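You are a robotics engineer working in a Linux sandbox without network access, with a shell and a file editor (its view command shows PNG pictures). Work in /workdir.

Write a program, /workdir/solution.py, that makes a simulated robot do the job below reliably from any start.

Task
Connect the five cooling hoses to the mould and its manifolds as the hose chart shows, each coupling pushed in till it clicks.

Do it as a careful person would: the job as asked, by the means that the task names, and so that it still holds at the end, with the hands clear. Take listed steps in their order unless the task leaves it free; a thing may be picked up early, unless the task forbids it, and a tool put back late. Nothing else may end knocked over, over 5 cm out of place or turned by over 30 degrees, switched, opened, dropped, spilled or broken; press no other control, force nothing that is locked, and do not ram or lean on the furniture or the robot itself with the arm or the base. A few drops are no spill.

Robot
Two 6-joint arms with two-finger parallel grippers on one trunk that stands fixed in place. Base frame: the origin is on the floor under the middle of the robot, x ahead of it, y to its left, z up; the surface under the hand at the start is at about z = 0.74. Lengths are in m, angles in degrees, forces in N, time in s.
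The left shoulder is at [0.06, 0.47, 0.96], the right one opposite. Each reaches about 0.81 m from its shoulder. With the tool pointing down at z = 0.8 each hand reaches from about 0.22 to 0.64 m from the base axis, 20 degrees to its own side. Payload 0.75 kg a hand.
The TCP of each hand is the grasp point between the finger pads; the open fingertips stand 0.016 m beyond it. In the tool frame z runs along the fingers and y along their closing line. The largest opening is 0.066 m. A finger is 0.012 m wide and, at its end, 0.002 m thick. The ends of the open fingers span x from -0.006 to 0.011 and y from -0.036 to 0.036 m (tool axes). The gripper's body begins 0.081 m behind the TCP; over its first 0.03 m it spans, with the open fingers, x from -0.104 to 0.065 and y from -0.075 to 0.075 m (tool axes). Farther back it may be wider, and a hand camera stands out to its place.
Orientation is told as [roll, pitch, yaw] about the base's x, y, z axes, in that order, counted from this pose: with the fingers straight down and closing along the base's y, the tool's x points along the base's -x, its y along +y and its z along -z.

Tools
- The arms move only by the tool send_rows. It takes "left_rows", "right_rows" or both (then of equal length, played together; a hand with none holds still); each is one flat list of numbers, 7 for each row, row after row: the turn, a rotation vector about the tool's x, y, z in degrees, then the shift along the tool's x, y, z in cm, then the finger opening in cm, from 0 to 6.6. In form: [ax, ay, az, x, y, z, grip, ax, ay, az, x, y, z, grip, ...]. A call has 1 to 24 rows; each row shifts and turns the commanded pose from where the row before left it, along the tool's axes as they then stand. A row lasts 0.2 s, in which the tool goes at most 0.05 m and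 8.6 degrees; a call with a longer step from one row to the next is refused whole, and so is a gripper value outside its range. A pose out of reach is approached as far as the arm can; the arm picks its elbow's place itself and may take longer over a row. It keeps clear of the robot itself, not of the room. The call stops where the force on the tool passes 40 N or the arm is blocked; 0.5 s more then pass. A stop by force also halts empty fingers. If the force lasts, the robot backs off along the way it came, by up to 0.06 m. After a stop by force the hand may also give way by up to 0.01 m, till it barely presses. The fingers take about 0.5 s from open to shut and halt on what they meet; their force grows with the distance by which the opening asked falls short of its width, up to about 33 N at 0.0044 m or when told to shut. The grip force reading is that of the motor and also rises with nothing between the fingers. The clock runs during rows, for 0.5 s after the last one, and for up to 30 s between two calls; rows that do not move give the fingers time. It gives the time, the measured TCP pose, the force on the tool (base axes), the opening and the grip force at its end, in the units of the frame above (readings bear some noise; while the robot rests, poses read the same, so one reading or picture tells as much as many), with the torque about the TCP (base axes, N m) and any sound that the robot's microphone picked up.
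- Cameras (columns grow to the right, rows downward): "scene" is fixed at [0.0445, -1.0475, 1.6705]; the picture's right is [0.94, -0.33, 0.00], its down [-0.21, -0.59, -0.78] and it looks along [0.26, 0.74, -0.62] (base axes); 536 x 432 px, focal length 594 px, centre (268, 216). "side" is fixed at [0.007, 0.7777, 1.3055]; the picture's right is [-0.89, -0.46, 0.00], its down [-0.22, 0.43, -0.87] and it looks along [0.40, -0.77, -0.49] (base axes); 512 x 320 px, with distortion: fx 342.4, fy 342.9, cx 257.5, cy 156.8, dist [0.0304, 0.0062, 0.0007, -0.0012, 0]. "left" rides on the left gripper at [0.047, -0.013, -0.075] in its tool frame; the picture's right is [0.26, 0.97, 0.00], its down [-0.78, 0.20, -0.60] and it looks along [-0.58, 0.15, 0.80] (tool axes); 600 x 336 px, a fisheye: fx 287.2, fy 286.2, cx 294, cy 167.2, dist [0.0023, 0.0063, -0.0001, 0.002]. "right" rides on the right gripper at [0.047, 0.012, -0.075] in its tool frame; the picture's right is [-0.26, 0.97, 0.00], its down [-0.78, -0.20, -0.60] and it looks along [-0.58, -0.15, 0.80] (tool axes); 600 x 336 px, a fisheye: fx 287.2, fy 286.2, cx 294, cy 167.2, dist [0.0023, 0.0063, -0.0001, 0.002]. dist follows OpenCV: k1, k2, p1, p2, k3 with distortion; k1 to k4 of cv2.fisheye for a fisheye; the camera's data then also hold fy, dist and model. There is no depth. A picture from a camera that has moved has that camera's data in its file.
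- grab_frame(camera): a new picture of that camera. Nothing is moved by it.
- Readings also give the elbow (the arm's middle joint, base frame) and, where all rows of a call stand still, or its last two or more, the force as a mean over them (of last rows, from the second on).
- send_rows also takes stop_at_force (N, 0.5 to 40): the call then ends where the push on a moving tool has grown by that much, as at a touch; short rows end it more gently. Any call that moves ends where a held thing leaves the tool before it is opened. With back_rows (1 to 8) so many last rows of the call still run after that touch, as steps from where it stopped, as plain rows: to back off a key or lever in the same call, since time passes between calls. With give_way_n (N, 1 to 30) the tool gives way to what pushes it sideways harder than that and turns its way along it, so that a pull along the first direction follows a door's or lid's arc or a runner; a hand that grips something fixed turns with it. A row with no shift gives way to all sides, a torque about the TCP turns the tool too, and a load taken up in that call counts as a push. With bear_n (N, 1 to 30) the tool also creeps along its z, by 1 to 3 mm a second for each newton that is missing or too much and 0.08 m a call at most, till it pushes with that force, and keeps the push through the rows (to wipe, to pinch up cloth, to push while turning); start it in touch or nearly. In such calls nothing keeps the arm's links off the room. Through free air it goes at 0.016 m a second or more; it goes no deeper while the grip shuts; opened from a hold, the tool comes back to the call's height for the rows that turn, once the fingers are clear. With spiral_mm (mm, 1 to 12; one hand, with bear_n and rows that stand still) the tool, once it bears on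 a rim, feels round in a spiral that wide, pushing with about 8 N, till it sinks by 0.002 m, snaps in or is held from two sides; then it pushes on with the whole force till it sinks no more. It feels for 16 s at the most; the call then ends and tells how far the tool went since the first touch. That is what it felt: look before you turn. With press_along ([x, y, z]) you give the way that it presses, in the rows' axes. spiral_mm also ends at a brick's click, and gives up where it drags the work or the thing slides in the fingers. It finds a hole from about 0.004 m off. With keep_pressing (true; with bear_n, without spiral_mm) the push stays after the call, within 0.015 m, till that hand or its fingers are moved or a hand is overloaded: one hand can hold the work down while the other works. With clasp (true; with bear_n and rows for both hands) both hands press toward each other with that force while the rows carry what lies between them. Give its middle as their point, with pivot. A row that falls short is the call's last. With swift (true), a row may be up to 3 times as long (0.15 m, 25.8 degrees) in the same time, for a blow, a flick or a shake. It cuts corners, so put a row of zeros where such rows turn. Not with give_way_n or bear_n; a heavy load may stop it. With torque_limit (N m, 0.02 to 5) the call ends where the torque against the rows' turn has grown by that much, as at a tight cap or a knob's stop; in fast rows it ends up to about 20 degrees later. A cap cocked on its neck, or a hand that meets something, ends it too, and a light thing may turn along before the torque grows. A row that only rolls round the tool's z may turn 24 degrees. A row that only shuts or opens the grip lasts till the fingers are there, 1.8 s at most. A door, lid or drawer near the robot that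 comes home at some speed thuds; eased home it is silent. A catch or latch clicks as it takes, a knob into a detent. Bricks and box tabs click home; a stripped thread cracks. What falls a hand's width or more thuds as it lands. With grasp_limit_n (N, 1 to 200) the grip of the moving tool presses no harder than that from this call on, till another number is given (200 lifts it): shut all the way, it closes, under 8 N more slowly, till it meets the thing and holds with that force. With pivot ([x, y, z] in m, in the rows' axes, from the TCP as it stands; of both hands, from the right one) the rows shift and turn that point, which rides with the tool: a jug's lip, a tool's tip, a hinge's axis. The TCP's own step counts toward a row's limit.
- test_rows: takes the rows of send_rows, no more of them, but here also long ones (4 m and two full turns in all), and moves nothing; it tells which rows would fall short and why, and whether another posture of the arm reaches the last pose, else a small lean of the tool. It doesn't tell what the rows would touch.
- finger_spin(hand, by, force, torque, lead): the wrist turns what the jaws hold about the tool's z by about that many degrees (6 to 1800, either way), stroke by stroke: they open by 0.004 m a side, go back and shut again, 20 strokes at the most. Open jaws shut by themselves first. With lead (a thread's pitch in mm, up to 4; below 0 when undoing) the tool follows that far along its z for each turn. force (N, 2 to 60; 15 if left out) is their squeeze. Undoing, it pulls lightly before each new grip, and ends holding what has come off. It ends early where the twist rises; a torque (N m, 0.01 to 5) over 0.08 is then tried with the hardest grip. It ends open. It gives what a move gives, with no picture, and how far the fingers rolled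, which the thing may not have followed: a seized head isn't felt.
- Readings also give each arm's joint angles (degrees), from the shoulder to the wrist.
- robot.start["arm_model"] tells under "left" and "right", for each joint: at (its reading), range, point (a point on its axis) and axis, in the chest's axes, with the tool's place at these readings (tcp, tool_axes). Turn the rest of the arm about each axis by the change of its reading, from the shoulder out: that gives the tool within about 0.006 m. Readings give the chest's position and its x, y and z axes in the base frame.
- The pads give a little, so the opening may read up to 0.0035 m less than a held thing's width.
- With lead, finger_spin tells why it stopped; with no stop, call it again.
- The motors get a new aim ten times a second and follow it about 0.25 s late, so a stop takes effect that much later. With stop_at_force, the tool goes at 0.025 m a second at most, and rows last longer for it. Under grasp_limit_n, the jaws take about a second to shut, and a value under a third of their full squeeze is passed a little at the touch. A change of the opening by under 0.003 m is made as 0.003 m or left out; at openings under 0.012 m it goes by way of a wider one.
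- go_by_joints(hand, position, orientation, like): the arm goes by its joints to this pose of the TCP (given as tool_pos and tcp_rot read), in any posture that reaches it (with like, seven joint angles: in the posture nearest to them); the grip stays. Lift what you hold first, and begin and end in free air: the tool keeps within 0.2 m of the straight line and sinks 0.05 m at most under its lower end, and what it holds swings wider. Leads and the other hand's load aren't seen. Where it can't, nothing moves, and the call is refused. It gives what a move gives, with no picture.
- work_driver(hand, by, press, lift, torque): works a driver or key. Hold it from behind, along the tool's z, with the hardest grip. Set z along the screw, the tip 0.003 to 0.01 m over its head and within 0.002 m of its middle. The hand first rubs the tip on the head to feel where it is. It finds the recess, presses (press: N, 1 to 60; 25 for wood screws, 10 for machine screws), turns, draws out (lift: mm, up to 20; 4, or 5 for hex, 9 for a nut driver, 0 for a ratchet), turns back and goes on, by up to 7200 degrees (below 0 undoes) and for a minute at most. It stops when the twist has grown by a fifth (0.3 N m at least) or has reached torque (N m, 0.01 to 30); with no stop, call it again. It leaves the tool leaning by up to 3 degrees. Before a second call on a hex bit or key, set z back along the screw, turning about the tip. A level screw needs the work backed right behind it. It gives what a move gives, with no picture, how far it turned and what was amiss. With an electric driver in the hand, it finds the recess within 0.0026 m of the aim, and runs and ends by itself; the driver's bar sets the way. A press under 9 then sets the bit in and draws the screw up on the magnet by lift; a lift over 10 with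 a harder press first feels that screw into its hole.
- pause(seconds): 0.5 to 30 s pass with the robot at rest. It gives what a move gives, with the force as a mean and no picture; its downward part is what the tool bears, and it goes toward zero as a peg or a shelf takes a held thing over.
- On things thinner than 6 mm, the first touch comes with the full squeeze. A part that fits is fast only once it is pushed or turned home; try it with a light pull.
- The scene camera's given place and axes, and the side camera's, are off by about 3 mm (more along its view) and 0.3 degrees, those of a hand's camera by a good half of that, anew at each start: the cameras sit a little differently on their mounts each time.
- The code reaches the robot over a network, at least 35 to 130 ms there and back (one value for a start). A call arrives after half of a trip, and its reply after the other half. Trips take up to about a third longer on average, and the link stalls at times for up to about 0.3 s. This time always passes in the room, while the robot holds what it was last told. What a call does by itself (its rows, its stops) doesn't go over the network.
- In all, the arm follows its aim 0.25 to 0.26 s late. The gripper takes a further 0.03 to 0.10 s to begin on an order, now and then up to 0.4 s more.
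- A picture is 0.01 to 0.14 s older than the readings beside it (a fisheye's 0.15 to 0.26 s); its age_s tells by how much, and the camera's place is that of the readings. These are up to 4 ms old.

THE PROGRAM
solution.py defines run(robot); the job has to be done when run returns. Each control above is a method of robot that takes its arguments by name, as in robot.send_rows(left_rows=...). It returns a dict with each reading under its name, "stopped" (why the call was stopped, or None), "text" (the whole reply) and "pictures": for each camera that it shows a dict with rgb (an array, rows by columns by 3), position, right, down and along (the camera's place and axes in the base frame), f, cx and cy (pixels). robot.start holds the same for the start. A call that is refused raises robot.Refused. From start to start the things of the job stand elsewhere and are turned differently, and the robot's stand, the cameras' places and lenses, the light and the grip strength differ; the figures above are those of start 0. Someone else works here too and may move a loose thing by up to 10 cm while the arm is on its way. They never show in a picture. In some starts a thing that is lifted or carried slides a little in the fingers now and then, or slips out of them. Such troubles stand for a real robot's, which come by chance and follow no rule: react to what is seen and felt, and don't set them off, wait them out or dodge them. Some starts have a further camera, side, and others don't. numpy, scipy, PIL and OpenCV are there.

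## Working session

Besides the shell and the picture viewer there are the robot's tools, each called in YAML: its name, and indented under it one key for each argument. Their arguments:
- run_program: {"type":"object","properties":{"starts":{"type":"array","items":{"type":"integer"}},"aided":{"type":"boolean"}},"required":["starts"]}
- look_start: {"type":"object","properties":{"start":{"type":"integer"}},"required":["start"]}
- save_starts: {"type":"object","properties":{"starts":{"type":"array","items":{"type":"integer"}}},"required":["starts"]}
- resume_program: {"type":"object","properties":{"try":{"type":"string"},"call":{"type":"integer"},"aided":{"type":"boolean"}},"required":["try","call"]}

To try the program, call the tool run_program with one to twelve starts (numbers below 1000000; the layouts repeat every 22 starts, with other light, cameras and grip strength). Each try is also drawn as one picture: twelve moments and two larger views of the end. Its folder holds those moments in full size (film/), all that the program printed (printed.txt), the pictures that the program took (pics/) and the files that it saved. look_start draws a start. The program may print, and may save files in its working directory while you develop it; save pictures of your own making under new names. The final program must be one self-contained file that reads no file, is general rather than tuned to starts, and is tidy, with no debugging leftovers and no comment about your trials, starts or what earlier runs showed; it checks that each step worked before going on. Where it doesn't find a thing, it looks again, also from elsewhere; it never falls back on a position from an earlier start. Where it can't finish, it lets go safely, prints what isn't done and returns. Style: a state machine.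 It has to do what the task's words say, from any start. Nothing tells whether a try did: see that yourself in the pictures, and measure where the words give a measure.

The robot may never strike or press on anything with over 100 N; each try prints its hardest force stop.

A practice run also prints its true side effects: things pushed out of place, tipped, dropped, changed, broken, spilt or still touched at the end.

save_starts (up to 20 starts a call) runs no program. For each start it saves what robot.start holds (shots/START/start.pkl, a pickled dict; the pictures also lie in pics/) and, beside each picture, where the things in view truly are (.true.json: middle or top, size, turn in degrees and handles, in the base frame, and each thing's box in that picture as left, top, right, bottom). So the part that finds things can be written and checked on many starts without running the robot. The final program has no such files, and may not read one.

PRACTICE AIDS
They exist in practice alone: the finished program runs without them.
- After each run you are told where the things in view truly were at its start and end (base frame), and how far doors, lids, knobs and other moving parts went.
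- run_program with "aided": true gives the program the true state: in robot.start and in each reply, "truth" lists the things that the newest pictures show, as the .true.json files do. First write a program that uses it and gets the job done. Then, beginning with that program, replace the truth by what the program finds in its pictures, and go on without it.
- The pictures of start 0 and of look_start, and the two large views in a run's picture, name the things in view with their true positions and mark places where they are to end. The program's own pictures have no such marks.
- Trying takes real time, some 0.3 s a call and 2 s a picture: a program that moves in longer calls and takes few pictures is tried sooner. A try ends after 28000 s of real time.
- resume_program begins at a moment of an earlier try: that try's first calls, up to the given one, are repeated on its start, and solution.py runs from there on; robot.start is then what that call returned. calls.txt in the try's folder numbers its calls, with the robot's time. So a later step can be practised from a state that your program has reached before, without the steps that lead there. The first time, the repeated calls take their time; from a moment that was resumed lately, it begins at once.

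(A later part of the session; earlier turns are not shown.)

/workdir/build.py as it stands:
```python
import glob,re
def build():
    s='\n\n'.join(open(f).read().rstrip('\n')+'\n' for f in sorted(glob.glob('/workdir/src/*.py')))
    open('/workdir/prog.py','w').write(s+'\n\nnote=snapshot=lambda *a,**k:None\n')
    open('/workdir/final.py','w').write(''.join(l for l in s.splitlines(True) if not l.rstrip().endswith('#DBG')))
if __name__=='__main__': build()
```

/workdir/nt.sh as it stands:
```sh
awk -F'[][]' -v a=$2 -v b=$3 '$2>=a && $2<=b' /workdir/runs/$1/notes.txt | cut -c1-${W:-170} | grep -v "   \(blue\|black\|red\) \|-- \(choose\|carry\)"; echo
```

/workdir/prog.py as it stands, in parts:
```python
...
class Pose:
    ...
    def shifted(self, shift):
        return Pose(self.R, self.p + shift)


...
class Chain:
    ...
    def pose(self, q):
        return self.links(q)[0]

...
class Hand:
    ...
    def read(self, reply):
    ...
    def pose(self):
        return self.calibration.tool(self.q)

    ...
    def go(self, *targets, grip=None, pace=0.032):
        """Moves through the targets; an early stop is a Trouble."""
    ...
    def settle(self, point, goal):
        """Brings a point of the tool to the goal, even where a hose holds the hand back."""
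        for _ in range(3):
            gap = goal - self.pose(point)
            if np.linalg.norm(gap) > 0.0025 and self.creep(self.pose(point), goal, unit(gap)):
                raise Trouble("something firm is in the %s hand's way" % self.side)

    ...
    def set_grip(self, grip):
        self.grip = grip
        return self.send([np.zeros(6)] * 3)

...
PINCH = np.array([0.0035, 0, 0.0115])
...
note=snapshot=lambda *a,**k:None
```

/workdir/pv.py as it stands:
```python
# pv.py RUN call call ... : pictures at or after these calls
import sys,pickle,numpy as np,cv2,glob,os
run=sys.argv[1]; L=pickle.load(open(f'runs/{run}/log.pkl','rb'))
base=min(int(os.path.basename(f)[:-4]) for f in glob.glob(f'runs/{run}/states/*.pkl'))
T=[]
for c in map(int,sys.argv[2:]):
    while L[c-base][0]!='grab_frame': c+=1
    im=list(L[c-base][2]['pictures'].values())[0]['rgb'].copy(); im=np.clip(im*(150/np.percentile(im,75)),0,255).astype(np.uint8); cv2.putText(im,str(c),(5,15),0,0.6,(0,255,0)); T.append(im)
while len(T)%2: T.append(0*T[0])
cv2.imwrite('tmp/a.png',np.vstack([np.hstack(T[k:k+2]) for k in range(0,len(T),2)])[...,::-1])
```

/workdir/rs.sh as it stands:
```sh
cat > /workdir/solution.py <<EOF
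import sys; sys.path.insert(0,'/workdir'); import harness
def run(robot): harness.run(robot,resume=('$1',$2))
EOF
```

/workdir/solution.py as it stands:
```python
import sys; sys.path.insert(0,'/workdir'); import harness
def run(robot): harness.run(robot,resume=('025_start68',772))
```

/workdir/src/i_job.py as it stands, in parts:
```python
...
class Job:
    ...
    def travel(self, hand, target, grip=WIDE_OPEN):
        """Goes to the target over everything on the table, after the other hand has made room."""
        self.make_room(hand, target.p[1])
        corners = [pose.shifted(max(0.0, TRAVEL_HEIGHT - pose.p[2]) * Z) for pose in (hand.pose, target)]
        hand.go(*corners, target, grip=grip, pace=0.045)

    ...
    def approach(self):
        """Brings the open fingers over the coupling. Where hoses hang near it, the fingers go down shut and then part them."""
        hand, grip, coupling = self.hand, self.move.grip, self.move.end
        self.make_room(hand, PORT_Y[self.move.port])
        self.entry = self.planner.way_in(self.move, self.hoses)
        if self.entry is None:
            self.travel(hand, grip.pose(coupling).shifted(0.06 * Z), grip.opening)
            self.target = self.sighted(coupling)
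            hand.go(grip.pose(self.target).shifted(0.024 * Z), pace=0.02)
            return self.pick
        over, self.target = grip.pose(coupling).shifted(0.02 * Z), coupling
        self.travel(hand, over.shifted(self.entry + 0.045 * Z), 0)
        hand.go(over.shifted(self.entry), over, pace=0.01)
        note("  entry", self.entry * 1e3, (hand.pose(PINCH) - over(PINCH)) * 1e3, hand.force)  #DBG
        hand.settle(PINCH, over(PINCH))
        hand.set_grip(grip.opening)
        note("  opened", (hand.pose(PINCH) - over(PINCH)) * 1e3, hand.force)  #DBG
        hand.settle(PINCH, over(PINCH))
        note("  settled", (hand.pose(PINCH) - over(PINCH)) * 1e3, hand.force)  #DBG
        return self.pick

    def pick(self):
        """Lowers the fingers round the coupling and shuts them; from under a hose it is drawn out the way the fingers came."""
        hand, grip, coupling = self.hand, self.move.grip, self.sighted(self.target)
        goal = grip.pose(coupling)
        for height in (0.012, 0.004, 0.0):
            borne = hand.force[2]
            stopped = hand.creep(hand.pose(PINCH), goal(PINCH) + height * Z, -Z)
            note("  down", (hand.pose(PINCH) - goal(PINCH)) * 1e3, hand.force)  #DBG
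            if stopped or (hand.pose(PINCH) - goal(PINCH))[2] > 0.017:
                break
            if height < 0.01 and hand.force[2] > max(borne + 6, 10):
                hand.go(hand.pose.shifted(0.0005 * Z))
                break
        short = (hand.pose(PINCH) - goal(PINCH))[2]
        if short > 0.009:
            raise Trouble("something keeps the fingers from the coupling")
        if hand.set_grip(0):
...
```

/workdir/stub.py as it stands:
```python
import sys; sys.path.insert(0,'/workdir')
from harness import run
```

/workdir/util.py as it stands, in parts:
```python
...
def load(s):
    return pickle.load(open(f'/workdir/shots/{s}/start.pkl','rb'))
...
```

```bash
cd /workdir; ./nt.sh 026_start68 772 1100 | grep -v "press\|tip"
```

```text
[772] plan 1.55 bla(-109,-38)>5
[772] move left black [-109.4  -38.1    8. ] 5 {'lean': 25, 'roll': 0, 'place': -0.006, 'opening': 0.034} roll 0 cost 1.47 None
[772] -- approach
[774]   entry [-20.  32.   0.] [-0.7  2.7 -6.2] [-6.5  8.8  2.5]
[778]   opened [ 1.7  0.7 -0.8] [-0.3  0.9 -2.7]
[778]   settled [ 1.7  0.7 -0.8] [-0.3  0.9 -2.7]
[778] -- pick
[779]   seen [ 2.9 -6.5 -0.2] 39 0.65 0.96 74
[780]   down [ 0.7  3.1 18.9] [-4.5 10.   3.9]
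[780] PRINT Setback: something keeps the fingers from the coupling
[780] -- recover
[780] -- let_go
[782] -- survey
[789] loose red(-110,-45,10|-23|0.68)
[828] loose bla(-108,-44,8|-23|0.77)
[828] plan 2.36 bla(-108,-44)>5
[828] move left black [-107.7  -44.4    8. ] 5 {'lean': 17, 'roll': 0, 'place': -0.006, 'opening': 0.034} roll 0 cost 2.29 None
[828] -- approach
[830]   entry [-10.  40.   0.] [  0.4   6.4 -10.7] [-6.3 11.1  2.9]
[834]   opened [-0.9 -0.5 -0.4] [-1.   3.5 -2.8]
[834]   settled [-0.9 -0.5 -0.4] [-1.   3.5 -2.8]
[834] -- pick
[835]   seen [ 1.7 -4.5 -0.3] 44 0.71 0.95 56
[836]   down [ 0.1  0.7 20.3] [-4.9 10.1  3.7]
[836] PRINT Setback: something keeps the fingers from the coupling
[836] -- recover
[836] -- let_go
[838] -- survey
[845] loose red(-109,-49,9|-25|0.70)
[884] loose bla(-107,-49,8|-25|0.76)
[884] plan 3.30 bla(-107,-49)>5
[884] move left black [-107.   -48.7    8. ] 5 {'lean': 31, 'roll': 0, 'place': -0.002, 'opening': 0.034} roll 0 cost 3.23 None
[884] -- approach
[886]   entry [-20.  40.   0.] [-1.1  3.6 -7.7] [-3.6  9.5  3.5]
[890]   opened [ 1.9  1.3 -1.1] [ 0.1  2.2 -4.9]
[891]   settled [ 0.9  1.4 -1.1] [-1.2  4.  -4.5]
[891] -- pick
[892]   seen [-4.  -6.9 -0.2] 8 0.17 0.69 72
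[892] PRINT Setback: the coupling is no longer where it lay
[892] -- recover
[892] -- let_go
[894] -- survey
[901] loose bla(-108,-63,8|-31|0.84)
[901] plan 3.01 bla(-108,-63)>5
[901] move left black [-108.4  -62.8    8. ] 5 {'lean': 25, 'roll': 0, 'place': -0.006, 'opening': 0.034} roll 0 cost 2.94 None
[901] -- approach
[904]   entry [  0. -16.   0.] [-3.7  2.7 -4.1] [  6.7 -11.6  -4.5]
[908]   opened [ 2.  -0.8  3.3] [-0.1 -0.3 -2.2]
[911]   settled [0.7 0.2 0.2] [ 3.3 -6.1  0.5]
[911] -- pick
[912]   seen [1.5 2.4 0.4] 43 0.72 0.96 74
[913]   down [ 0.  -3.1 18. ] [ 2.2 -3.1  4.9]
[913] PRINT Setback: something keeps the fingers from the coupling
[913] -- recover
[913] -- let_go
[915] -- survey
[922] loose bla(-108,-60,8|-31|0.86)
[922] plan 4.27 bla(-108,-60)>5
[922] move left black [-107.8  -60.2    8. ] 5 {'lean': 9, 'roll': 0, 'place': -0.002, 'opening': 0.034} roll -8 cost 4.21 None
[922] -- approach
[925]   entry [-20. -24.   0.] [-3.   3.3 -4.9] [  5.6 -10.2  -5.5]
[929]   opened [ 1.7 -0.9  4.3] [-2.   2.6  0.6]
[931]   settled [ 0.1 -0.4 -1. ] [ 7.1 -9.  -0.5]
[931] -- pick
[932]   seen [ 3.2  1.  -0.3] 43 0.67 0.97 52
[933]   down [-2.4 -3.  18.3] [ 1.1 -1.2  2.7]
[933] PRINT Setback: something keeps the fingers from the coupling
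[933] -- recover
[933] -- let_go
[935] -- survey
[942] loose bla(-105,-59,8|-29|0.85)
[942] plan 4.86 bla(-105,-59)>5
[942] move right black [-105.3  -59.2    8. ] 5 {'lean': 9, 'roll': 8, 'place': -0.002, 'opening': 0.034} roll 16 cost 4.79 None
[942] -- approach
[944]   entry [-30. -24.   0.] [-1.6  0.4 -4.3] [ -8.9 -15.5   3. ]
[947]   opened [0.6 0.6 1.7] [-2.3 -4.1 -0.1]
[947]   settled [0.6 0.6 1.7] [-2.3 -4.1 -0.1]
[947] -- pick
[948]   seen [ 0.1 -0.8 -0.2] 46 0.72 0.97 35
[949]   down [ 1.1  2.4 17.7] [0.3 0.7 5.1]
[949] PRINT Setback: something keeps the fingers from the coupling
[949] -- recover
[949] -- let_go
[951] -- survey
[959] loose bla(-105,-60,7|-29|0.86)
[959] plan 5.46 bla(-105,-60)>5
[959] move left black [-105.   -59.6    8. ] 5 {'lean': 17, 'roll': 0, 'place': -0.002, 'opening': 0.034} roll 0 cost 5.40 None
[959] -- approach
[962]   entry [-20. -24.   0.] [-2.9  0.2 -4.7] [  7.1 -12.2  -4.9]
[966]   opened [ 2.4 -2.1  4.4] [-0.8  1.2 -4. ]
[968]   settled [ 0.7 -0.4  0. ] [ 5.5 -9.7 -3.1]
[968] -- pick
[969]   seen [2.2 1.7 0.1] 45 0.73 0.96 73
[970]   down [-0.4 -3.  19.3] [ 2.8 -7.   0.7]
[970] PRINT Setback: something keeps the fingers from the coupling
[970] -- recover
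[970] -- let_go
[972] -- survey
[979] loose bla(-103,-58,8|-28|0.84)
[979] plan 6.24 bla(-103,-58)>5
[979] move left black [-103.2  -57.8    8. ] 5 {'lean': 25, 'roll': 0, 'place': -0.002, 'opening': 0.034} roll 0 cost 6.17 None
[979] -- approach
[982]   entry [-30. -24.   0.] [-3.5  1.6 -3.9] [  5.3 -11.2  -5.9]
[985]   opened [-1.1  1.5 -0.2] [-1.7  0.9 -5.1]
[985]   settled [-1.1  1.5 -0.2] [-1.7  0.9 -5.1]
[985] -- pick
[986]   seen [3.  0.2 0.4] 43 0.72 0.96 71
[987]   down [-0.6 -2.7 23.3] [-4.6  6.1  2.6]
[987] PRINT Setback: something keeps the fingers from the coupling
[987] -- recover
[987] -- let_go
[989] -- survey
[996] loose bla(-101,-58,8|-28|0.85)
[996] plan 6.64 bla(-101,-58)>5
[996] move left black [-100.7  -57.5    8. ] 5 {'lean': 31, 'roll': 0, 'place': -0.006, 'opening': 0.034} roll 0 cost 6.58 None
[996] -- approach
[999]   entry [  0. -24.   0.] [-3.2  3.2 -3.4] [  3.6 -10.   -5.8]
[1002]   opened [0.4 0.5 1.4] [-1.   0.5 -4.3]
[1002]   settled [0.4 0.5 1.4] [-1.   0.5 -4.3]
[1002] -- pick
[1003]   seen [0.6 1.  0.3] 38 0.63 0.96 67
[1004]   down [ 1.2 -3.2 22.6] [-5.   6.2  4.3]
[1004] PRINT Setback: something keeps the fingers from the coupling
[1004] -- recover
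[1004] -- let_go
[1006] -- survey
[1013] loose bla(-101,-56,8|-26|0.86)
[1013] plan 7.33 bla(-101,-56)>5
[1013] move left black [-100.8  -56.3    8. ] 5 {'lean': 25, 'roll': 0, 'place': -0.006, 'opening': 0.034} roll 0 cost 7.27 None
[1013] -- approach
[1016]   entry [ 10. -16.   0.] [-0.4  2.3 -4.9] [  7.4 -11.6  -5.4]
[1020]   opened [-1.6 -3.   3.2] [-1.   2.  -3.8]
[1023]   settled [1.9 0.3 0.3] [ 4.8 -8.8 -1.9]
[1023] -- pick
[1024]   seen [3.1 6.3 0.4] 43 0.72 0.97 74
[1025]   down [-0.1 -6.4 18.9] [ 0.6 -4.6  2.7]
[1025] PRINT Setback: something keeps the fingers from the coupling
[1025] -- recover
[1025] -- let_go
[1027] -- survey
[1034] loose bla(-98,-50,8|-23|0.75)
[1034] plan 8.85 bla(-98,-50)>5
[1034] move left black [-98.5 -49.9   8. ] 5 {'lean': 17, 'roll': 0, 'place': -0.006, 'opening': 0.034} roll 0 cost 8.79 None
[1034] -- approach
[1037]   entry [  0. -16.   0.] [-4.2  2.1 -4.6] [  5.7 -11.3  -5.1]
[1041]   opened [ 0.8 -1.2  2.8] [-1.5  1.6 -3.4]
[1044]   settled [ 2.3  2.  -2. ] [  7.7 -10.3  -2.4]
[1044] -- pick
[1045]   seen [ 1.7  3.6 -0.1] 44 0.71 0.96 66
[1046]   down [ 0.9 -2.8 17.3] [ 5.3 -8.2 -0.3]
[1046] PRINT Setback: something keeps the fingers from the coupling
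[1046] -- recover
[1046] -- let_go
[1048] -- survey
[1055] loose bla(-97,-47,8|-21|0.71)
[1055] plan 9.64 bla(-97,-47)>5
[1055] move left black [-97.4 -46.5   8. ] 5 {'lean': 31, 'roll': 0, 'place': -0.006, 'opening': 0.034} roll 0 cost 9.58 None
[1055] -- approach
[1058]   entry [-10.  48.   0.] [-2.   7.7 -5.5] [-4.  10.7  3.6]
[1060]   opened [ 2.9  3.  -0.5] [-0.8  2.9 -0.3]
[1061]   settled [ 0.2 -0.4 -0.1] [-4.3 10.7  3.7]
[1061] -- pick
[1062]   seen [ 0.6 -0.4  0.3] 39 0.65 0.96 56
[1063]   down [ 1.4  0.3 12.8] [-1.7  4.8  4.5]
[1064]   down [-1.  -0.6  4.1] [-3.9  8.3  5.7]
[1065]   down [-0.9 -1.   1.2] [-4.1  8.6  7.3]
[1066]   shut 0.0144 [-4.3 -4.9  1. ]
[1067]   taken [-3.6  0.  15.7] [-0.863 -0.     0.505]
[1068] -- aim
[1069]   held [-2.9  0.1 14.9] [-0.868 -0.015  0.496] 24.3 
[1072]   held [-3.   0.2 15. ] [-0.869 -0.013  0.495] 24.2 
[1075]   held [-3.2  0.2 15.2] [-0.871 -0.016  0.492] 24.4 
[1078] -- push
[1098] -- aim
[1099]   held [-1.7  0.2 15.3] [-0.891 -0.012  0.455] 22.2 SLID
```

```bash
cd /workdir; rm -f tmp/a.png; python3 pv.py 026_start68 776 830 908 928 1040 1062
```

```text
(no output)
```

View /workdir/tmp/a.png

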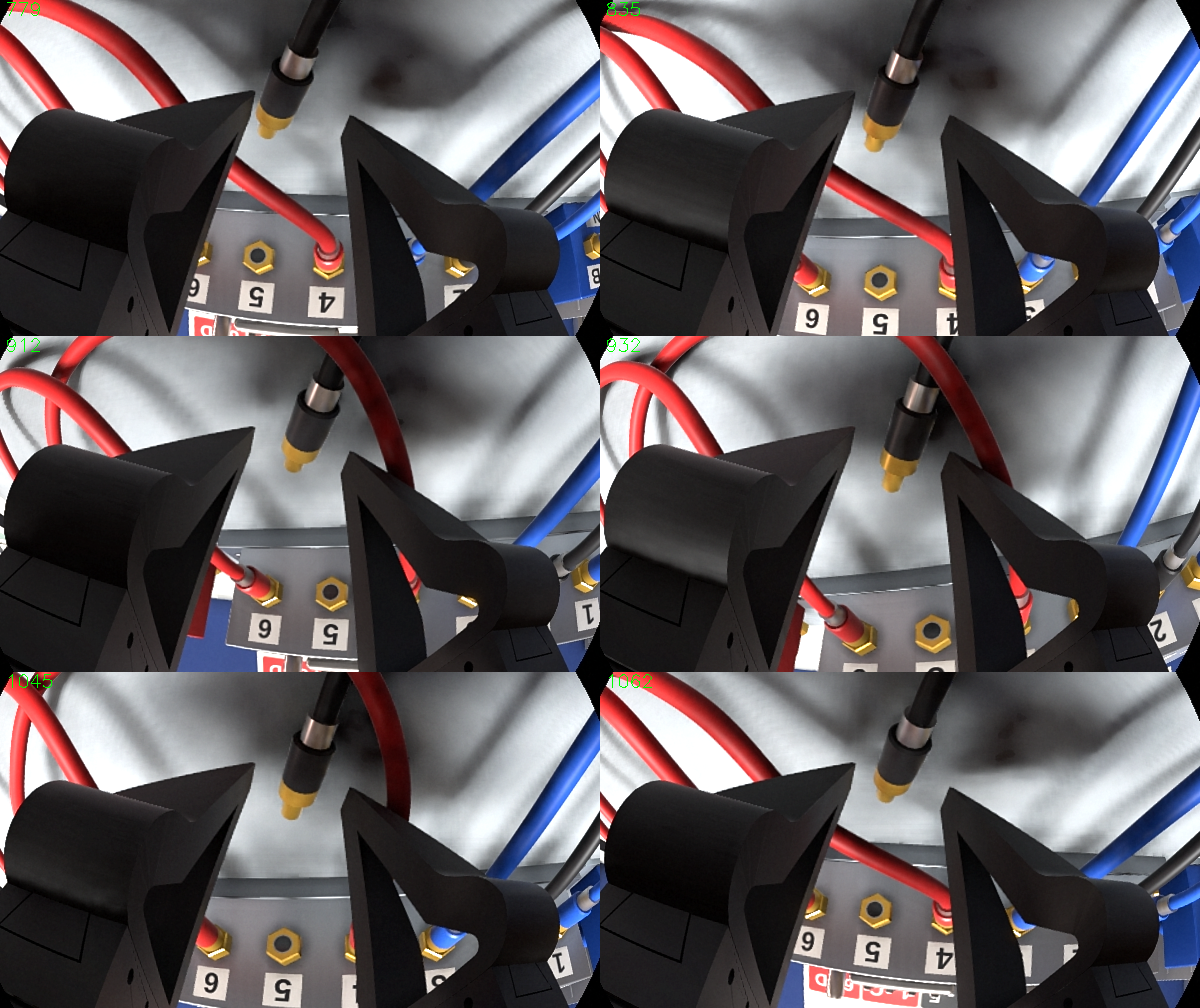

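```bash
cd /workdir; python3 - <<'E'
import pickle,numpy as np
np.set_printoptions(precision=2,suppress=True,linewidth=200)
L=pickle.load(open('runs/026_start68/log.pkl','rb'))
for c in (773,774,775,776,777,778,780):
    n,k,r=L[c-772][:3]
    rows=np.array(k['left_rows']).reshape(-1,7)
    print(c,len(rows),'p',1e3*np.array(r['left_tool_pos']),'q',np.array(r['left_joint angles']),np.array(r['left_ft_force']))
    if c==774: print(rows)
E
sed -n 1,127p src/d_arm.py
```

```text
773 10 p [347.1  87.8 822.7] q [ 60.   26.2   0.  105.9 -32.9  32.1  67.1] [ 1.5 -2.   3.9]
774 12 p [365.8  60.6 773.5] q [ 59.6  37.1   0.   97.2 -34.   30.5  67.8] [-6.5  8.8  2.5]
[[-0.42  0.39  0.18  0.58  0.1   0.86  0.  ]
 [-0.   -0.03  0.02  0.42  0.09  0.87  0.  ]
 [ 0.07  0.01  0.07  0.46  0.04  0.86  0.  ]
 [ 0.12  0.05  0.05  0.46  0.04  0.86  0.  ]
 [ 0.15  0.08  0.03  0.4   0.01  0.83  0.  ]
 [ 0.02 -0.42 -0.15 -1.14 -0.84  0.17  0.  ]
 [-0.03 -0.02 -0.01 -0.67 -0.6   0.32  0.  ]
 [ 0.01  0.01 -0.02 -0.67 -0.6   0.32  0.  ]
 [ 0.02  0.01 -0.01 -0.34 -0.3   0.16  0.  ]
 [ 0.01  0.01 -0.01 -0.17 -0.15  0.08  0.  ]
 [ 0.01  0.   -0.   -0.07 -0.06  0.03  0.  ]
 [ 0.    0.    0.    0.    0.    0.    0.  ]]
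775 2 p [366.4  60.4 775. ] q [ 59.6  37.1   0.   96.6 -33.1  31.4  66.8] [-4.1  6.9  1. ]
776 2 p [366.3  59.2 777.2] q [ 59.7  37.1   0.   96.  -32.2  32.3  66. ] [-2.3  6.  -1.3]
777 2 p [366.9  57.4 779.1] q [ 59.7  37.1   0.   95.5 -31.8  32.8  65.5] [-3.8  5.6 -2. ]
778 3 p [368.5  58.6 779. ] q [ 59.5  37.1   0.   95.4 -31.5  32.8  65.3] [ 0.8 -1.1 -2.3]
780 2 p [370.3  55.1 778.8] q [ 59.5  37.6   0.   94.6 -31.5  32.7  65.5] [-4.5 10.   3.9]
# ---------------------------------------------------------------- an arm's geometry and its errors

TABLE_HEIGHT = 0.74
JOINTS = [0, 1, 3, 4, 5, 6]


class Chain:
    """The arm's kinematics as the robot tells them, in the base frame."""

    def __init__(self, start, side):
        model = start["arm_model"][side]
        chest = Pose(orthonormal(np.array(start["chest axes"]).T), start["chest position"])
        self.at = np.radians(np.array(model["at"])[JOINTS])
        self.points = chest(np.array(model["point"])[JOINTS])
        self.axes = unit(np.array(model["axis"])[JOINTS]) @ chest.R.T
        self.tool = chest @ Pose(orthonormal(np.array(model["tool_axes"]).T), model["tcp"])

    def links(self, q):
        """The tool's pose, and each joint's axis and point."""
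        R, p, axes, points = np.eye(3), np.zeros(3), np.empty((6, 3)), np.empty((6, 3))
        for k in range(6):
            axes[k], points[k] = R @ self.axes[k], R @ self.points[k] + p
            R = R @ rotation(self.axes[k] * (q[k] - self.at[k]))
            p = points[k] - R @ self.points[k]
        return Pose(R, p) @ self.tool, axes, points

    def pose(self, q):
        return self.links(q)[0]

    def solve(self, target, q):
        """Joint angles near q that put the tool at the target, or None."""
        for _ in range(25):
            pose, axes, points = self.links(q)
            miss = target.minus(pose)
            if np.abs(miss).max() < 2e-6:
                return q
            jacobian = np.concatenate([np.cross(axes, pose.p - points), axes], 1).T
            step = np.linalg.solve(jacobian.T @ jacobian + 1e-7 * np.eye(6), jacobian.T @ miss)
            q = q + step * min(1.0, 0.5 / np.abs(step).max())
        return None

    def weight_moments(self, q):
        """Roughly the moments of the arm's weight on its joints."""
        pose, axes, points = self.links(q)
        masses = ((points[2], 0.7, 2), (points[4], 0.6, 3), ((points[4] + pose.p) / 2, 0.9, 6))
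        return sum(np.cross(place - points, -9.8 * mass * Z) * axes * (np.arange(6) < carriers)[:, None]
                   for place, mass, carriers in masses).sum(1)


class Calibration:
    """A Kalman filter for where an arm truly is in the mould's frame, fed by its camera's views of the mould.

    State: the base's shift and turn, the joints' offsets, their give under weight, the camera's seat on the hand,
    and a further offset of each joint that holds only near the present posture.
    """

    BASE, OFFSET, GIVE, SEAT, LOCAL = (slice(k, k + 6) for k in range(0, 30, 6))
    LOCAL_SPREAD = np.radians([0.08, 0.1, 0.15, 0.25, 0.25, 0.25])
    LOCAL_RANGE = math.radians(35)

    def __init__(self, chain, mould, mount, doubt):
        self.chain, self.base, self.mount = chain, mould.inverse(), mount
        self.state = np.zeros(30)
        self.covariance = np.diag(np.r_[doubt, doubt, 0.005, 0.003, 0.003, 4 * doubt,
                                        np.radians([1.2, 1.2, 1.5, 3, 2.5, 4.5]),
                                        np.radians([0.01, 0.1, 0.3, 0.5, 0.7, 0.01]),
                                        [0.002] * 3, [0.004] * 3, self.LOCAL_SPREAD] ** 2)
        self.posture = None

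    def errors(self, q, state):
        return state[self.OFFSET] + state[self.GIVE] * (self.chain.weight_moments(q) - [0, 8, 4, 0, 0, 0]) + state[self.LOCAL]

    def camera(self, q, state=None):
        state = self.state if state is None else state
        return self.base.plus(state[self.BASE]) @ self.chain.pose(q + self.errors(q, state)) @ self.mount.plus(state[self.SEAT])

    def tool(self, q):
        return self.camera(q) @ self.mount.inverse()

    def joints_for(self, tool, q):
        """The joint readings near q at which the tool truly has this pose, or None."""
        hand = self.base.plus(self.state[self.BASE]).inverse() @ tool @ self.mount @ self.mount.plus(self.state[self.SEAT]).inverse()
        true = self.chain.solve(hand, q + self.errors(q, self.state))
        return None if true is None else true - self.errors(true - self.state[self.OFFSET], self.state)

    def moved_to(self, q):
        if self.posture is not None:
            keep = np.ones(30)
            keep[self.LOCAL] = math.exp(-np.linalg.norm(q - self.posture) / self.LOCAL_RANGE - 0.01)
            self.state = self.state * keep
            self.covariance = self.covariance * np.outer(keep, keep)
            self.covariance[self.LOCAL, self.LOCAL] += np.diag((1 - keep[self.LOCAL] ** 2) * self.LOCAL_SPREAD ** 2)
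        self.posture = q

    def slope(self, q):
        pose = self.camera(q)
        return np.stack([self.camera(q, self.state + 1e-5 * step).minus(pose) / 1e-5 for step in np.eye(30)], 1)

    def locate(self, view, q):
        """Gives the view its true pose: from the mould where it shows well enough, else from the joints. Tells which."""
        expected, slope = self.camera(q), self.slope(q)
        spread = slope @ self.covariance @ slope.T + np.diag([2e-4] * 3 + [1e-3] * 3) ** 2
        view.pose = expected
        pixels = view.focal[0] * math.sqrt(np.trace(spread[3:, 3:]) + np.trace(spread[:3, :3]) / 0.2 ** 2)
        if pixels > 12:
            view.pose = MOULD.search(view, spread, 2.5, 6000)
        view.agree = 0
        for attempt in range(2):
            information, agree, share = MOULD.fit(view, expected, 2 * spread, (5, 4, 3, 2, 2))
            if agree >= 30 and share > 0.45:
                break
            view.pose = expected
            if attempt == 1:
                return False
            view.pose = MOULD.search(view, 2 * spread, 2.0, 1500)
        prior = np.linalg.inv(2 * spread)
        noise = np.linalg.inv(information + 1e-3 * prior)
        seen = noise @ (information + prior) @ view.pose.minus(expected)
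        noise = noise + np.diag([1e-4] * 3 + [5e-4] * 3) ** 2
        total = np.linalg.inv(slope @ self.covariance @ slope.T + noise)
        view.surprise = seen @ total @ seen
        gain = self.covariance @ slope.T @ total
        self.state = self.state + gain @ seen
        self.covariance = self.covariance - gain @ slope @ self.covariance
        self.covariance = (self.covariance + self.covariance.T) / 2
        view.agree, view.share = agree, share
        return True
```

```bash
cd /workdir; python3 - <<'E'
s=open('src/i_job.py').read()
a=s.index("        over, self.target = grip.pose(coupling).shifted(0.02 * Z), coupling")
b=s.index("    def pick(self):")
s=s[:a]+'''        over, self.target, allowance = grip.pose(coupling).shifted(0.021 * Z), coupling, 0.0
        self.travel(hand, over.shifted(self.entry + 0.045 * Z), 0)
        for share in (1.0, 0.5, 0.0):
            hand.go(over.shifted(share * self.entry + allowance * Z), pace=0.01)
            allowance = np.clip(allowance + 0.7 * (over(PINCH) - hand.pose(PINCH))[2], -0.006, 0.008)
            note("  entry", self.entry * 1e3, (hand.pose(PINCH) - over(PINCH) - share * self.entry) * 1e3, hand.force)  #DBG
        hand.settle(PINCH, over(PINCH))
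        note("  settled", (hand.pose(PINCH) - over(PINCH)) * 1e3, hand.force)  #DBG
        hand.set_grip(grip.opening)
        note("  opened", (hand.pose(PINCH) - over(PINCH)) * 1e3, hand.force)  #DBG
        return self.pick

'''+s[b:]
s=s.replace('''        goal = grip.pose(coupling)
        for height in (0.012, 0.004, 0.0):
''','''        goal = grip.pose(coupling)
        if self.entry is not None:
            hand.settle(PINCH, goal(PINCH) + 0.016 * Z)
            note("  settled", (hand.pose(PINCH) - goal(PINCH)) * 1e3, hand.force)  #DBG
        for height in (0.012, 0.004, 0.0):
''')
open('src/i_job.py','w').write(s)
E
python3 build.py
```

```text
(no output)
```

resume_program:
  try: "025_start68"
  call: 772

```text
start 68: the program ran to its end; ended at 1178 s after 52 calls; force stops 0; side effects: none; picture: runs/027_start68/film.png
truly, at the start (base frame, m): blue hose middle [0.396, 0.465, 0.745]; blue coupling middle [0.471, 0.567, 0.748], turned -65.0 degrees; blue coupling middle [0.521, 0.457, 0.748], turned -63.0 degrees; blue hose middle [0.316, 0.356, 0.745]; blue coupling middle [0.427, 0.305, 0.748], turned -141.0 degrees; blue coupling middle [0.363, 0.251, 0.748], turned -126.0 degrees; black hose middle [0.258, 0.143, 0.745]; black coupling middle [0.379, 0.182, 0.748], turned -97.0 degrees; black coupling middle [0.359, 0.083, 0.748], turned -91.0 degrees; red hose middle [0.293, -0.005, 0.745]; red coupling middle [0.421, -0.016, 0.748], turned -122.0 degrees; red coupling middle [0.352, -0.114, 0.748], turned -123.0 degrees; red hose middle [0.293, -0.29, 0.745]; red coupling middle [0.353, -0.179, 0.748], turned -57.0 degrees; red coupling middle [0.419, -0.28, 0.748], turned -57.0 degrees
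truly, at the end (base frame, m): blue hose middle [0.354, 0.287, 0.777]; blue coupling middle [0.463, 0.362, 0.79], turned -91.0 degrees; blue coupling middle [0.463, 0.213, 0.79], turned -90.0 degrees; blue hose middle [0.358, 0.218, 0.776]; blue coupling middle [0.463, 0.315, 0.79], turned -90.0 degrees; blue coupling middle [0.463, 0.123, 0.79], turned -90.0 degrees; black hose middle [0.354, 0.1, 0.773]; black coupling middle [0.463, 0.168, 0.79], turned -90.0 degrees; black coupling middle [0.463, 0.032, 0.79], turned -90.0 degrees; red hose middle [0.359, -0.021, 0.771]; red coupling middle [0.463, 0.077, 0.79], turned -88.0 degrees; red coupling middle [0.463, -0.115, 0.79], turned -90.0 degrees; red hose middle [0.355, -0.087, 0.774]; red coupling middle [0.463, -0.012, 0.79], turned -90.0 degrees; red coupling middle [0.463, -0.162, 0.79], turned -90.0 degrees
[824] All five hoses are connected.
real 42 s
```

```bash
cd /workdir; ./nt.sh 027_start68 772 900
```

```text
[772] plan 1.55 bla(-109,-38)>5
[772] move left black [-109.4  -38.1    8. ] 5 {'lean': 25, 'roll': 0, 'place': -0.006, 'opening': 0.034} roll 0 cost 1.47 None
[772] -- approach
[774]   entry [-20.  32.   0.] [-1.3  2.9 -5.7] [-0.7  0.   3.4]
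[775]   entry [-20.  32.   0.] [-0.4  1.8 -1.8] [-5.8  8.3  4.1]
[776]   entry [-20.  32.   0.] [-1.6  2.2 -1.3] [-5.8 10.3  2.8]
[777]   settled [-0.7 -0.1 -0.8] [-5.3  9.9  2.3]
[778]   opened [ 0.6  0.9 -0.8] [-0.7  2.5 -0.6]
[778] -- pick
[779]   seen [ 0.7 -0.2  0.3] 46 0.77 0.97 68
[780]   settled [ 0.7  0.9 16.7] [-4.7  8.7  3.3]
[781]   down [ 1.3  0.8 12.3] [-4.5  7.8  4.2]
[782]   down [1.2 0.9 4.7] [-2.7  7.5  4.2]
[783]   down [1.5 0.5 1.1] [-4.3 10.2  7.2]
[784]   shut 0.0144 [-0.5 -3.1  1.3]
[785]   taken [-1.4  0.  14. ] [-0.909 -0.     0.416]
[786] -- aim
[787]   held [-0.7  0.  12.2] [-0.914  0.     0.406] 26.2 
[788]   tip [-22.5   0.8  -0.8] [ 1.    -0.001 -0.   ]
[789]   tip [-15.1   0.2   0.1]
[790]   held [-1.3  0.2 12.9] [-0.915 -0.002  0.404] 25.0 
[791]   tip [-10.6  -0.1  -0. ]
[792]   tip [-5.3 -0.5 -0.1]
[793]   held [-1.4  0.2 13.1] [-0.916 -0.004  0.402] 25.5 
[794]   tip [-3.9 -0.  -0.3]
[795]   tip [-1.2  0.1  0.7]
[796]   tip [ 1.3 -0.5  1.4]
[796] -- push
[797]   press 4/0.0 [2.5 1.2 0.2] [-6.2  5.4  3.1]   b0.0 [-0.2 -0.3]
[798]   press 8/0.0 [ 4.2  0.6 -0.4] [-6.2 -2.7  2.1]   b0.0 [-0.2 -0.1]
[799]   press 12/0.0 [ 5.5  0.7 -0.2] [-17.7   7.    0.8]   b0.0 [-0.3  0. ]
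[800]   press 16/0.8 [ 9.5  1.  -0.1] [-18.6   5.5  -1.8]   b0.0 [-0.3  0.2]
[801]   press 18/3.2 [10.4  1.  -0.3] [-19.    2.    0.2]   b0.0 [ 0.3 -0.1]
[802]   press 20/6.0 [10.7  0.8 -0.2] [-27.4  16.2  -0.8]   b0.0 [ 0.2 -0.1]
[803]   press 20/6.0 [11.1  0.4 -0.2] [-30.5  17.9  -1.4]   b0.4 [ 0.3 -0.1]
[804]   press 21/6.0 [11.5  0.4 -0.2] [-27.1  12.8  -0.9]   b0.8 [ 0.8 -0.1]
[805]   press 21/6.0 [15.3  0.3  0.4] [-22.1   7.   -1.2] snap  b1.2 [0.4 0.2]
[806]   press 20/6.5 [15.2  0.5  0.3] [-29.   19.   -4.7]   b0.0 [ 0.2 -0.3]
[807]   press 10/0.0 [15.1  0.3  0.3] [-10.3  -1.4  -1.4]   b0.0 [ 0.4 -0.3]
[808]   press 0/0.0 [15.  -0.2  0.3] [  5.9 -10.5   1.5]   b0.0 [0.2 0.3]
[809]   press -6/-0.0 [14.9 -0.2  0.7] [10.5 -6.3 -4.7]   b0.0 [0.1 0.3]
[810]   press 0/0.0 [14.9 -0.2  0.4] [-2.4  3.2  0.2]   b0.0 [-0.3  0.2]
[810] -- let_go
[812] -- survey
[812] -- inspect
[822]   seat 1 0.76 14.8 502
[822]   seat 2 0.73 14.5 497
[822]   seat 3 0.75 15.0 616
[822]   seat 4 0.76 14.2 542
[822]   seat 5 0.71 15.2 231
[822]   seat 6 0.75 14.5 301
[822]   seat A 0.77 14.8 484
[822]   seat B 0.73 14.8 603
[822]   seat C 0.70 14.5 267
[822]   seat D 0.73 14.8 260
[822]   seat 1 0.76 14.8 502
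[822]   seat 2 0.73 14.5 497
[822]   seat 3 0.75 15.0 616
[822]   seat 4 0.76 14.2 542
[822]   seat 5 0.71 15.2 231
[822]   seat 6 0.75 14.5 301
[822]   seat A 0.77 14.8 484
[822]   seat B 0.73 14.8 603
[822]   seat C 0.70 14.5 267
[822]   seat D 0.73 14.8 260
[822] -- finish
[824] PRINT All five hoses are connected.
```

```bash
cd /workdir; ./rs.sh 025_start85 526; ls runs/025_start85/states/526.pkl runs/025_start94/states/683.pkl runs/025_start79/states/531.pkl runs/020_start57/states/515.pkl runs/020_start49/states/450.pkl
```

```text
runs/020_start49/states/450.pkl
runs/020_start57/states/515.pkl
runs/025_start79/states/531.pkl
runs/025_start85/states/526.pkl
runs/025_start94/states/683.pkl
```

resume_program:
  try: "025_start85"
  call: 526

```text
start 85: the program ran to its end; ended at 775 s after 60 calls; force stops 0; side effects: none; picture: runs/028_start85/film.png
truly, at the start (base frame, m): blue hose middle [0.344, 0.49, 0.745]; blue coupling middle [0.469, 0.469, 0.748], turned -128.0 degrees; blue coupling middle [0.395, 0.374, 0.748], turned -128.0 degrees; blue hose middle [0.316, 0.19, 0.745]; blue coupling middle [0.385, 0.297, 0.748], turned -61.0 degrees; blue coupling middle [0.442, 0.192, 0.748], turned -61.0 degrees; black hose middle [0.305, 0.037, 0.748]; black coupling middle [0.382, 0.131, 0.748], turned -68.0 degrees; black coupling middle [0.43, 0.036, 0.748], turned -64.0 degrees; red hose middle [0.326, 0.001, 0.745]; red coupling middle [0.437, 0.065, 0.748], turned -86.0 degrees; red coupling middle [0.438, -0.054, 0.748], turned -87.0 degrees; red hose middle [0.316, -0.172, 0.745]; red coupling middle [0.441, -0.153, 0.748], turned -110.0 degrees; red coupling middle [0.4, -0.266, 0.748], turned -110.0 degrees
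truly, at the end (base frame, m): blue hose middle [0.404, 0.237, 0.777]; blue coupling middle [0.513, 0.312, 0.79], turned -91.0 degrees; blue coupling middle [0.513, 0.163, 0.79], turned -90.0 degrees; blue hose middle [0.408, 0.169, 0.776]; blue coupling middle [0.513, 0.265, 0.79], turned -90.0 degrees; blue coupling middle [0.513, 0.073, 0.79], turned -91.0 degrees; black hose middle [0.404, 0.05, 0.773]; black coupling middle [0.513, 0.118, 0.79], turned -90.0 degrees; black coupling middle [0.513, -0.018, 0.79], turned -90.0 degrees; red hose middle [0.409, -0.068, 0.769]; red coupling middle [0.513, 0.027, 0.79], turned -90.0 degrees; red coupling middle [0.513, -0.165, 0.789], turned -90.0 degrees; red hose middle [0.407, -0.144, 0.766]; red coupling middle [0.512, -0.063, 0.79], turned -88.0 degrees; red coupling middle [0.513, -0.212, 0.79], turned -90.0 degrees
[586] All five hoses are connected.
real 42 s
```

```bash
cd /workdir; ./rs.sh 025_start94 683
```

```text
(no output)
```

resume_program:
  try: "025_start94"
  call: 683

```text
start 94: the program ran to its end; ended at 1069 s after 55 calls; force stops 0; side effects: none; picture: runs/029_start94/film.png
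truly, at the start (base frame, m): blue hose middle [0.467, 0.471, 0.745]; blue coupling middle [0.59, 0.497, 0.748], turned -107.0 degrees; blue coupling middle [0.556, 0.382, 0.748], turned -107.0 degrees; blue hose middle [0.354, 0.141, 0.745]; blue coupling middle [0.468, 0.195, 0.748], turned -92.0 degrees; blue coupling middle [0.463, 0.075, 0.748], turned -94.0 degrees; black hose middle [0.35, 0.107, 0.748]; black coupling middle [0.472, 0.12, 0.748], turned -114.0 degrees; black coupling middle [0.432, 0.007, 0.748], turned -114.0 degrees; red hose middle [0.342, -0.075, 0.745]; red coupling middle [0.467, -0.055, 0.748], turned -109.0 degrees; red coupling middle [0.427, -0.168, 0.748], turned -109.0 degrees; red hose middle [0.44, -0.304, 0.745]; red coupling middle [0.566, -0.304, 0.748], turned -118.0 degrees; red coupling middle [0.509, -0.41, 0.748], turned -118.0 degrees
truly, at the end (base frame, m): blue hose middle [0.404, 0.238, 0.775]; blue coupling middle [0.512, 0.312, 0.79], turned -90.0 degrees; blue coupling middle [0.513, 0.163, 0.79], turned -90.0 degrees; blue hose middle [0.409, 0.17, 0.771]; blue coupling middle [0.513, 0.265, 0.79], turned -90.0 degrees; blue coupling middle [0.513, 0.073, 0.79], turned -92.0 degrees; black hose middle [0.404, 0.05, 0.772]; black coupling middle [0.513, 0.117, 0.79], turned -90.0 degrees; black coupling middle [0.513, -0.018, 0.79], turned -90.0 degrees; red hose middle [0.405, -0.139, 0.773]; red coupling middle [0.513, -0.063, 0.79], turned -90.0 degrees; red coupling middle [0.513, -0.212, 0.79], turned -89.0 degrees; red hose middle [0.409, -0.068, 0.772]; red coupling middle [0.513, 0.027, 0.79], turned -89.0 degrees; red coupling middle [0.513, -0.165, 0.79], turned -89.0 degrees
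[738] All five hoses are connected.
real 41 s
```

```bash
cd /workdir; ./rs.sh 025_start79 531
```

```text
(no output)
```

resume_program:
  try: "025_start79"
  call: 531

```text
start 79: the program ran to its end; ended at 785 s after 55 calls; force stops 1, the hardest at 40 N; side effects: none; picture: runs/030_start79/film.png
truly, at the start (base frame, m): blue hose middle [0.385, 0.485, 0.745]; blue coupling middle [0.511, 0.499, 0.748], turned -112.0 degrees; blue coupling middle [0.467, 0.388, 0.748], turned -112.0 degrees; blue hose middle [0.362, 0.303, 0.745]; blue coupling middle [0.488, 0.32, 0.748], turned -111.0 degrees; blue coupling middle [0.445, 0.208, 0.748], turned -111.0 degrees; black hose middle [0.313, 0.023, 0.745]; black coupling middle [0.414, 0.099, 0.748], turned -82.0 degrees; black coupling middle [0.432, -0.02, 0.748], turned -82.0 degrees; red hose middle [0.359, -0.165, 0.745]; red coupling middle [0.422, -0.057, 0.748], turned -61.0 degrees; red coupling middle [0.498, -0.188, 0.748], turned -78.0 degrees; red hose middle [0.362, -0.153, 0.752]; red coupling middle [0.485, -0.134, 0.748], turned -109.0 degrees; red coupling middle [0.448, -0.246, 0.749], turned -110.0 degrees
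truly, at the end (base frame, m): blue hose middle [0.404, 0.237, 0.774]; blue coupling middle [0.513, 0.312, 0.79], turned -91.0 degrees; blue coupling middle [0.513, 0.162, 0.79], turned -90.0 degrees; blue hose middle [0.409, 0.168, 0.773]; blue coupling middle [0.513, 0.265, 0.79], turned -90.0 degrees; blue coupling middle [0.513, 0.073, 0.79], turned -90.0 degrees; black hose middle [0.405, 0.051, 0.768]; black coupling middle [0.513, 0.118, 0.79], turned -90.0 degrees; black coupling middle [0.513, -0.018, 0.79], turned -90.0 degrees; red hose middle [0.405, -0.138, 0.772]; red coupling middle [0.513, -0.063, 0.79], turned -90.0 degrees; red coupling middle [0.513, -0.212, 0.79], turned -89.0 degrees; red hose middle [0.409, -0.068, 0.772]; red coupling middle [0.513, 0.027, 0.79], turned -89.0 degrees; red coupling middle [0.513, -0.165, 0.79], turned -90.0 degrees
[586] All five hoses are connected.
real 36 s
```

```bash
cd /workdir; for r in 028_start85 029_start94 030_start79; do echo $r; ./nt.sh $r 0 2000 | grep -v "press\|tip\|seat \|held\|^.[0-9]*. --\|loose\|plan\|taken"; done
```

```text
028_start85
[526] move right red [ -85.9 -118.9    8. ] C {'lean': 25, 'roll': 0, 'place': -0.006, 'opening': 0.034} roll 0 cost 1.06 None
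[530]   entry [-10.  24.   0.] [-1.9 -4.6 -4.3] [-5.5 -9.4  3.1]
[531]   entry [-10.  24.   0.] [-3.9  0.3 -2.5] [ 7.4 13.6 -6.4]
[532]   entry [-10.  24.   0.] [-3.6  1.1  2.1] [ 6.4 13.  -6.5]
[535]   settled [0.5 1.  3.5] [-7.8 -6.9  1.4]
[536]   opened [3.  3.8 5.3] [-5.  -3.4  0.6]
[537]   seen [1.8 0.1 0.1] 41 0.68 0.94 40
[540]   settled [ 0.  -0.8 14.6] [1.8 7.2 3.5]
[541]   down [ 1.2 -3.3 12.3] [-0.9  2.4  4.2]
[542]   down [ 1.8 -3.1  5.4] [-4.  -3.   5.9]
[543]   down [ 2.1 -1.   1.6] [-3.4 -2.6  8.1]
[544]   shut 0.0146 [ 3.5 -4.   1.3]
[586] PRINT All five hoses are connected.

029_start94
[683] move right red [ -94.8 -258.1    8. ] C {'lean': 25, 'roll': 0, 'place': -0.006, 'opening': 0.034} roll 0 cost 1.01 None
[685]   entry [ 0. 32.  0.] [ 0.3 -3.9 -4.5] [2.4 2.3 2.5]
[686]   entry [ 0. 32.  0.] [-1.1 -1.9 -0.7] [ 7.9  9.6 -5.5]
[687]   entry [ 0. 32.  0.] [-1.4  0.   1.2] [ 6.7  9.1 -5.4]
[687]   settled [-1.4  0.   1.2] [ 6.7  9.1 -5.4]
[688]   opened [-0.1  0.   2.8] [ 6.9  8.4 -5.2]
[689]   seen [ 2.1 -0.5  0.6] 33 0.55 0.91 0
[692]   settled [ 2.2 -0.5 16.8] [2.7 4.2 2. ]
[693]   down [ 2.4 -0.6 13.6] [1.7 2.5 3.9]
[694]   down [ 1.6 -1.3  4.9] [2.2 2.1 4.4]
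[695]   down [ 1.1 -2.   2. ] [0.  0.2 9.2]
[696]   shut 0.0145 [-1.8 -4.9  1.3]
[738] PRINT All five hoses are connected.

030_start79
[531] move right red [-105.4 -261.2    8. ] C {'lean': 25, 'roll': 0, 'place': -0.006, 'opening': 0.034} roll 0 cost 1.03 None
[533]   entry [ 0. 40.  0.] [-1.6 -2.2 -2.1] [-5.8 -6.7  3.5]
[534]   entry [ 0. 40.  0.] [-0.6  0.6 -0.3] [ 7.7 10.3 -6. ]
[535]   entry [ 0. 40.  0.] [-0.3  0.9  2.1] [ 7.8 10.5 -5.6]
[535]   settled [-0.3  0.9  2.1] [ 7.8 10.5 -5.6]
[536]   opened [0.2 0.5 2.6] [ 5.2  5.7 -5.6]
[537]   seen [ 2.5 -1.2  0.3] 33 0.55 0.87 0
[540]   settled [ 2.7  1.3 17.4] [1.  2.6 2.5]
[541]   down [ 2.2  0.3 12.6] [2.7 3.4 3.9]
[542]   down [ 0.7 -1.4  2.9] [0.8 1.1 4.5]
[543]   down [ 0.6 -1.5  1.8] [0.5 0.6 5.8]
[544]   shut 0.0146 [-2.1 -3.5  1.4]
[586] PRINT All five hoses are connected.
```

```bash
cd /workdir; cp stub.py solution.py
```

```text
(no output)
```

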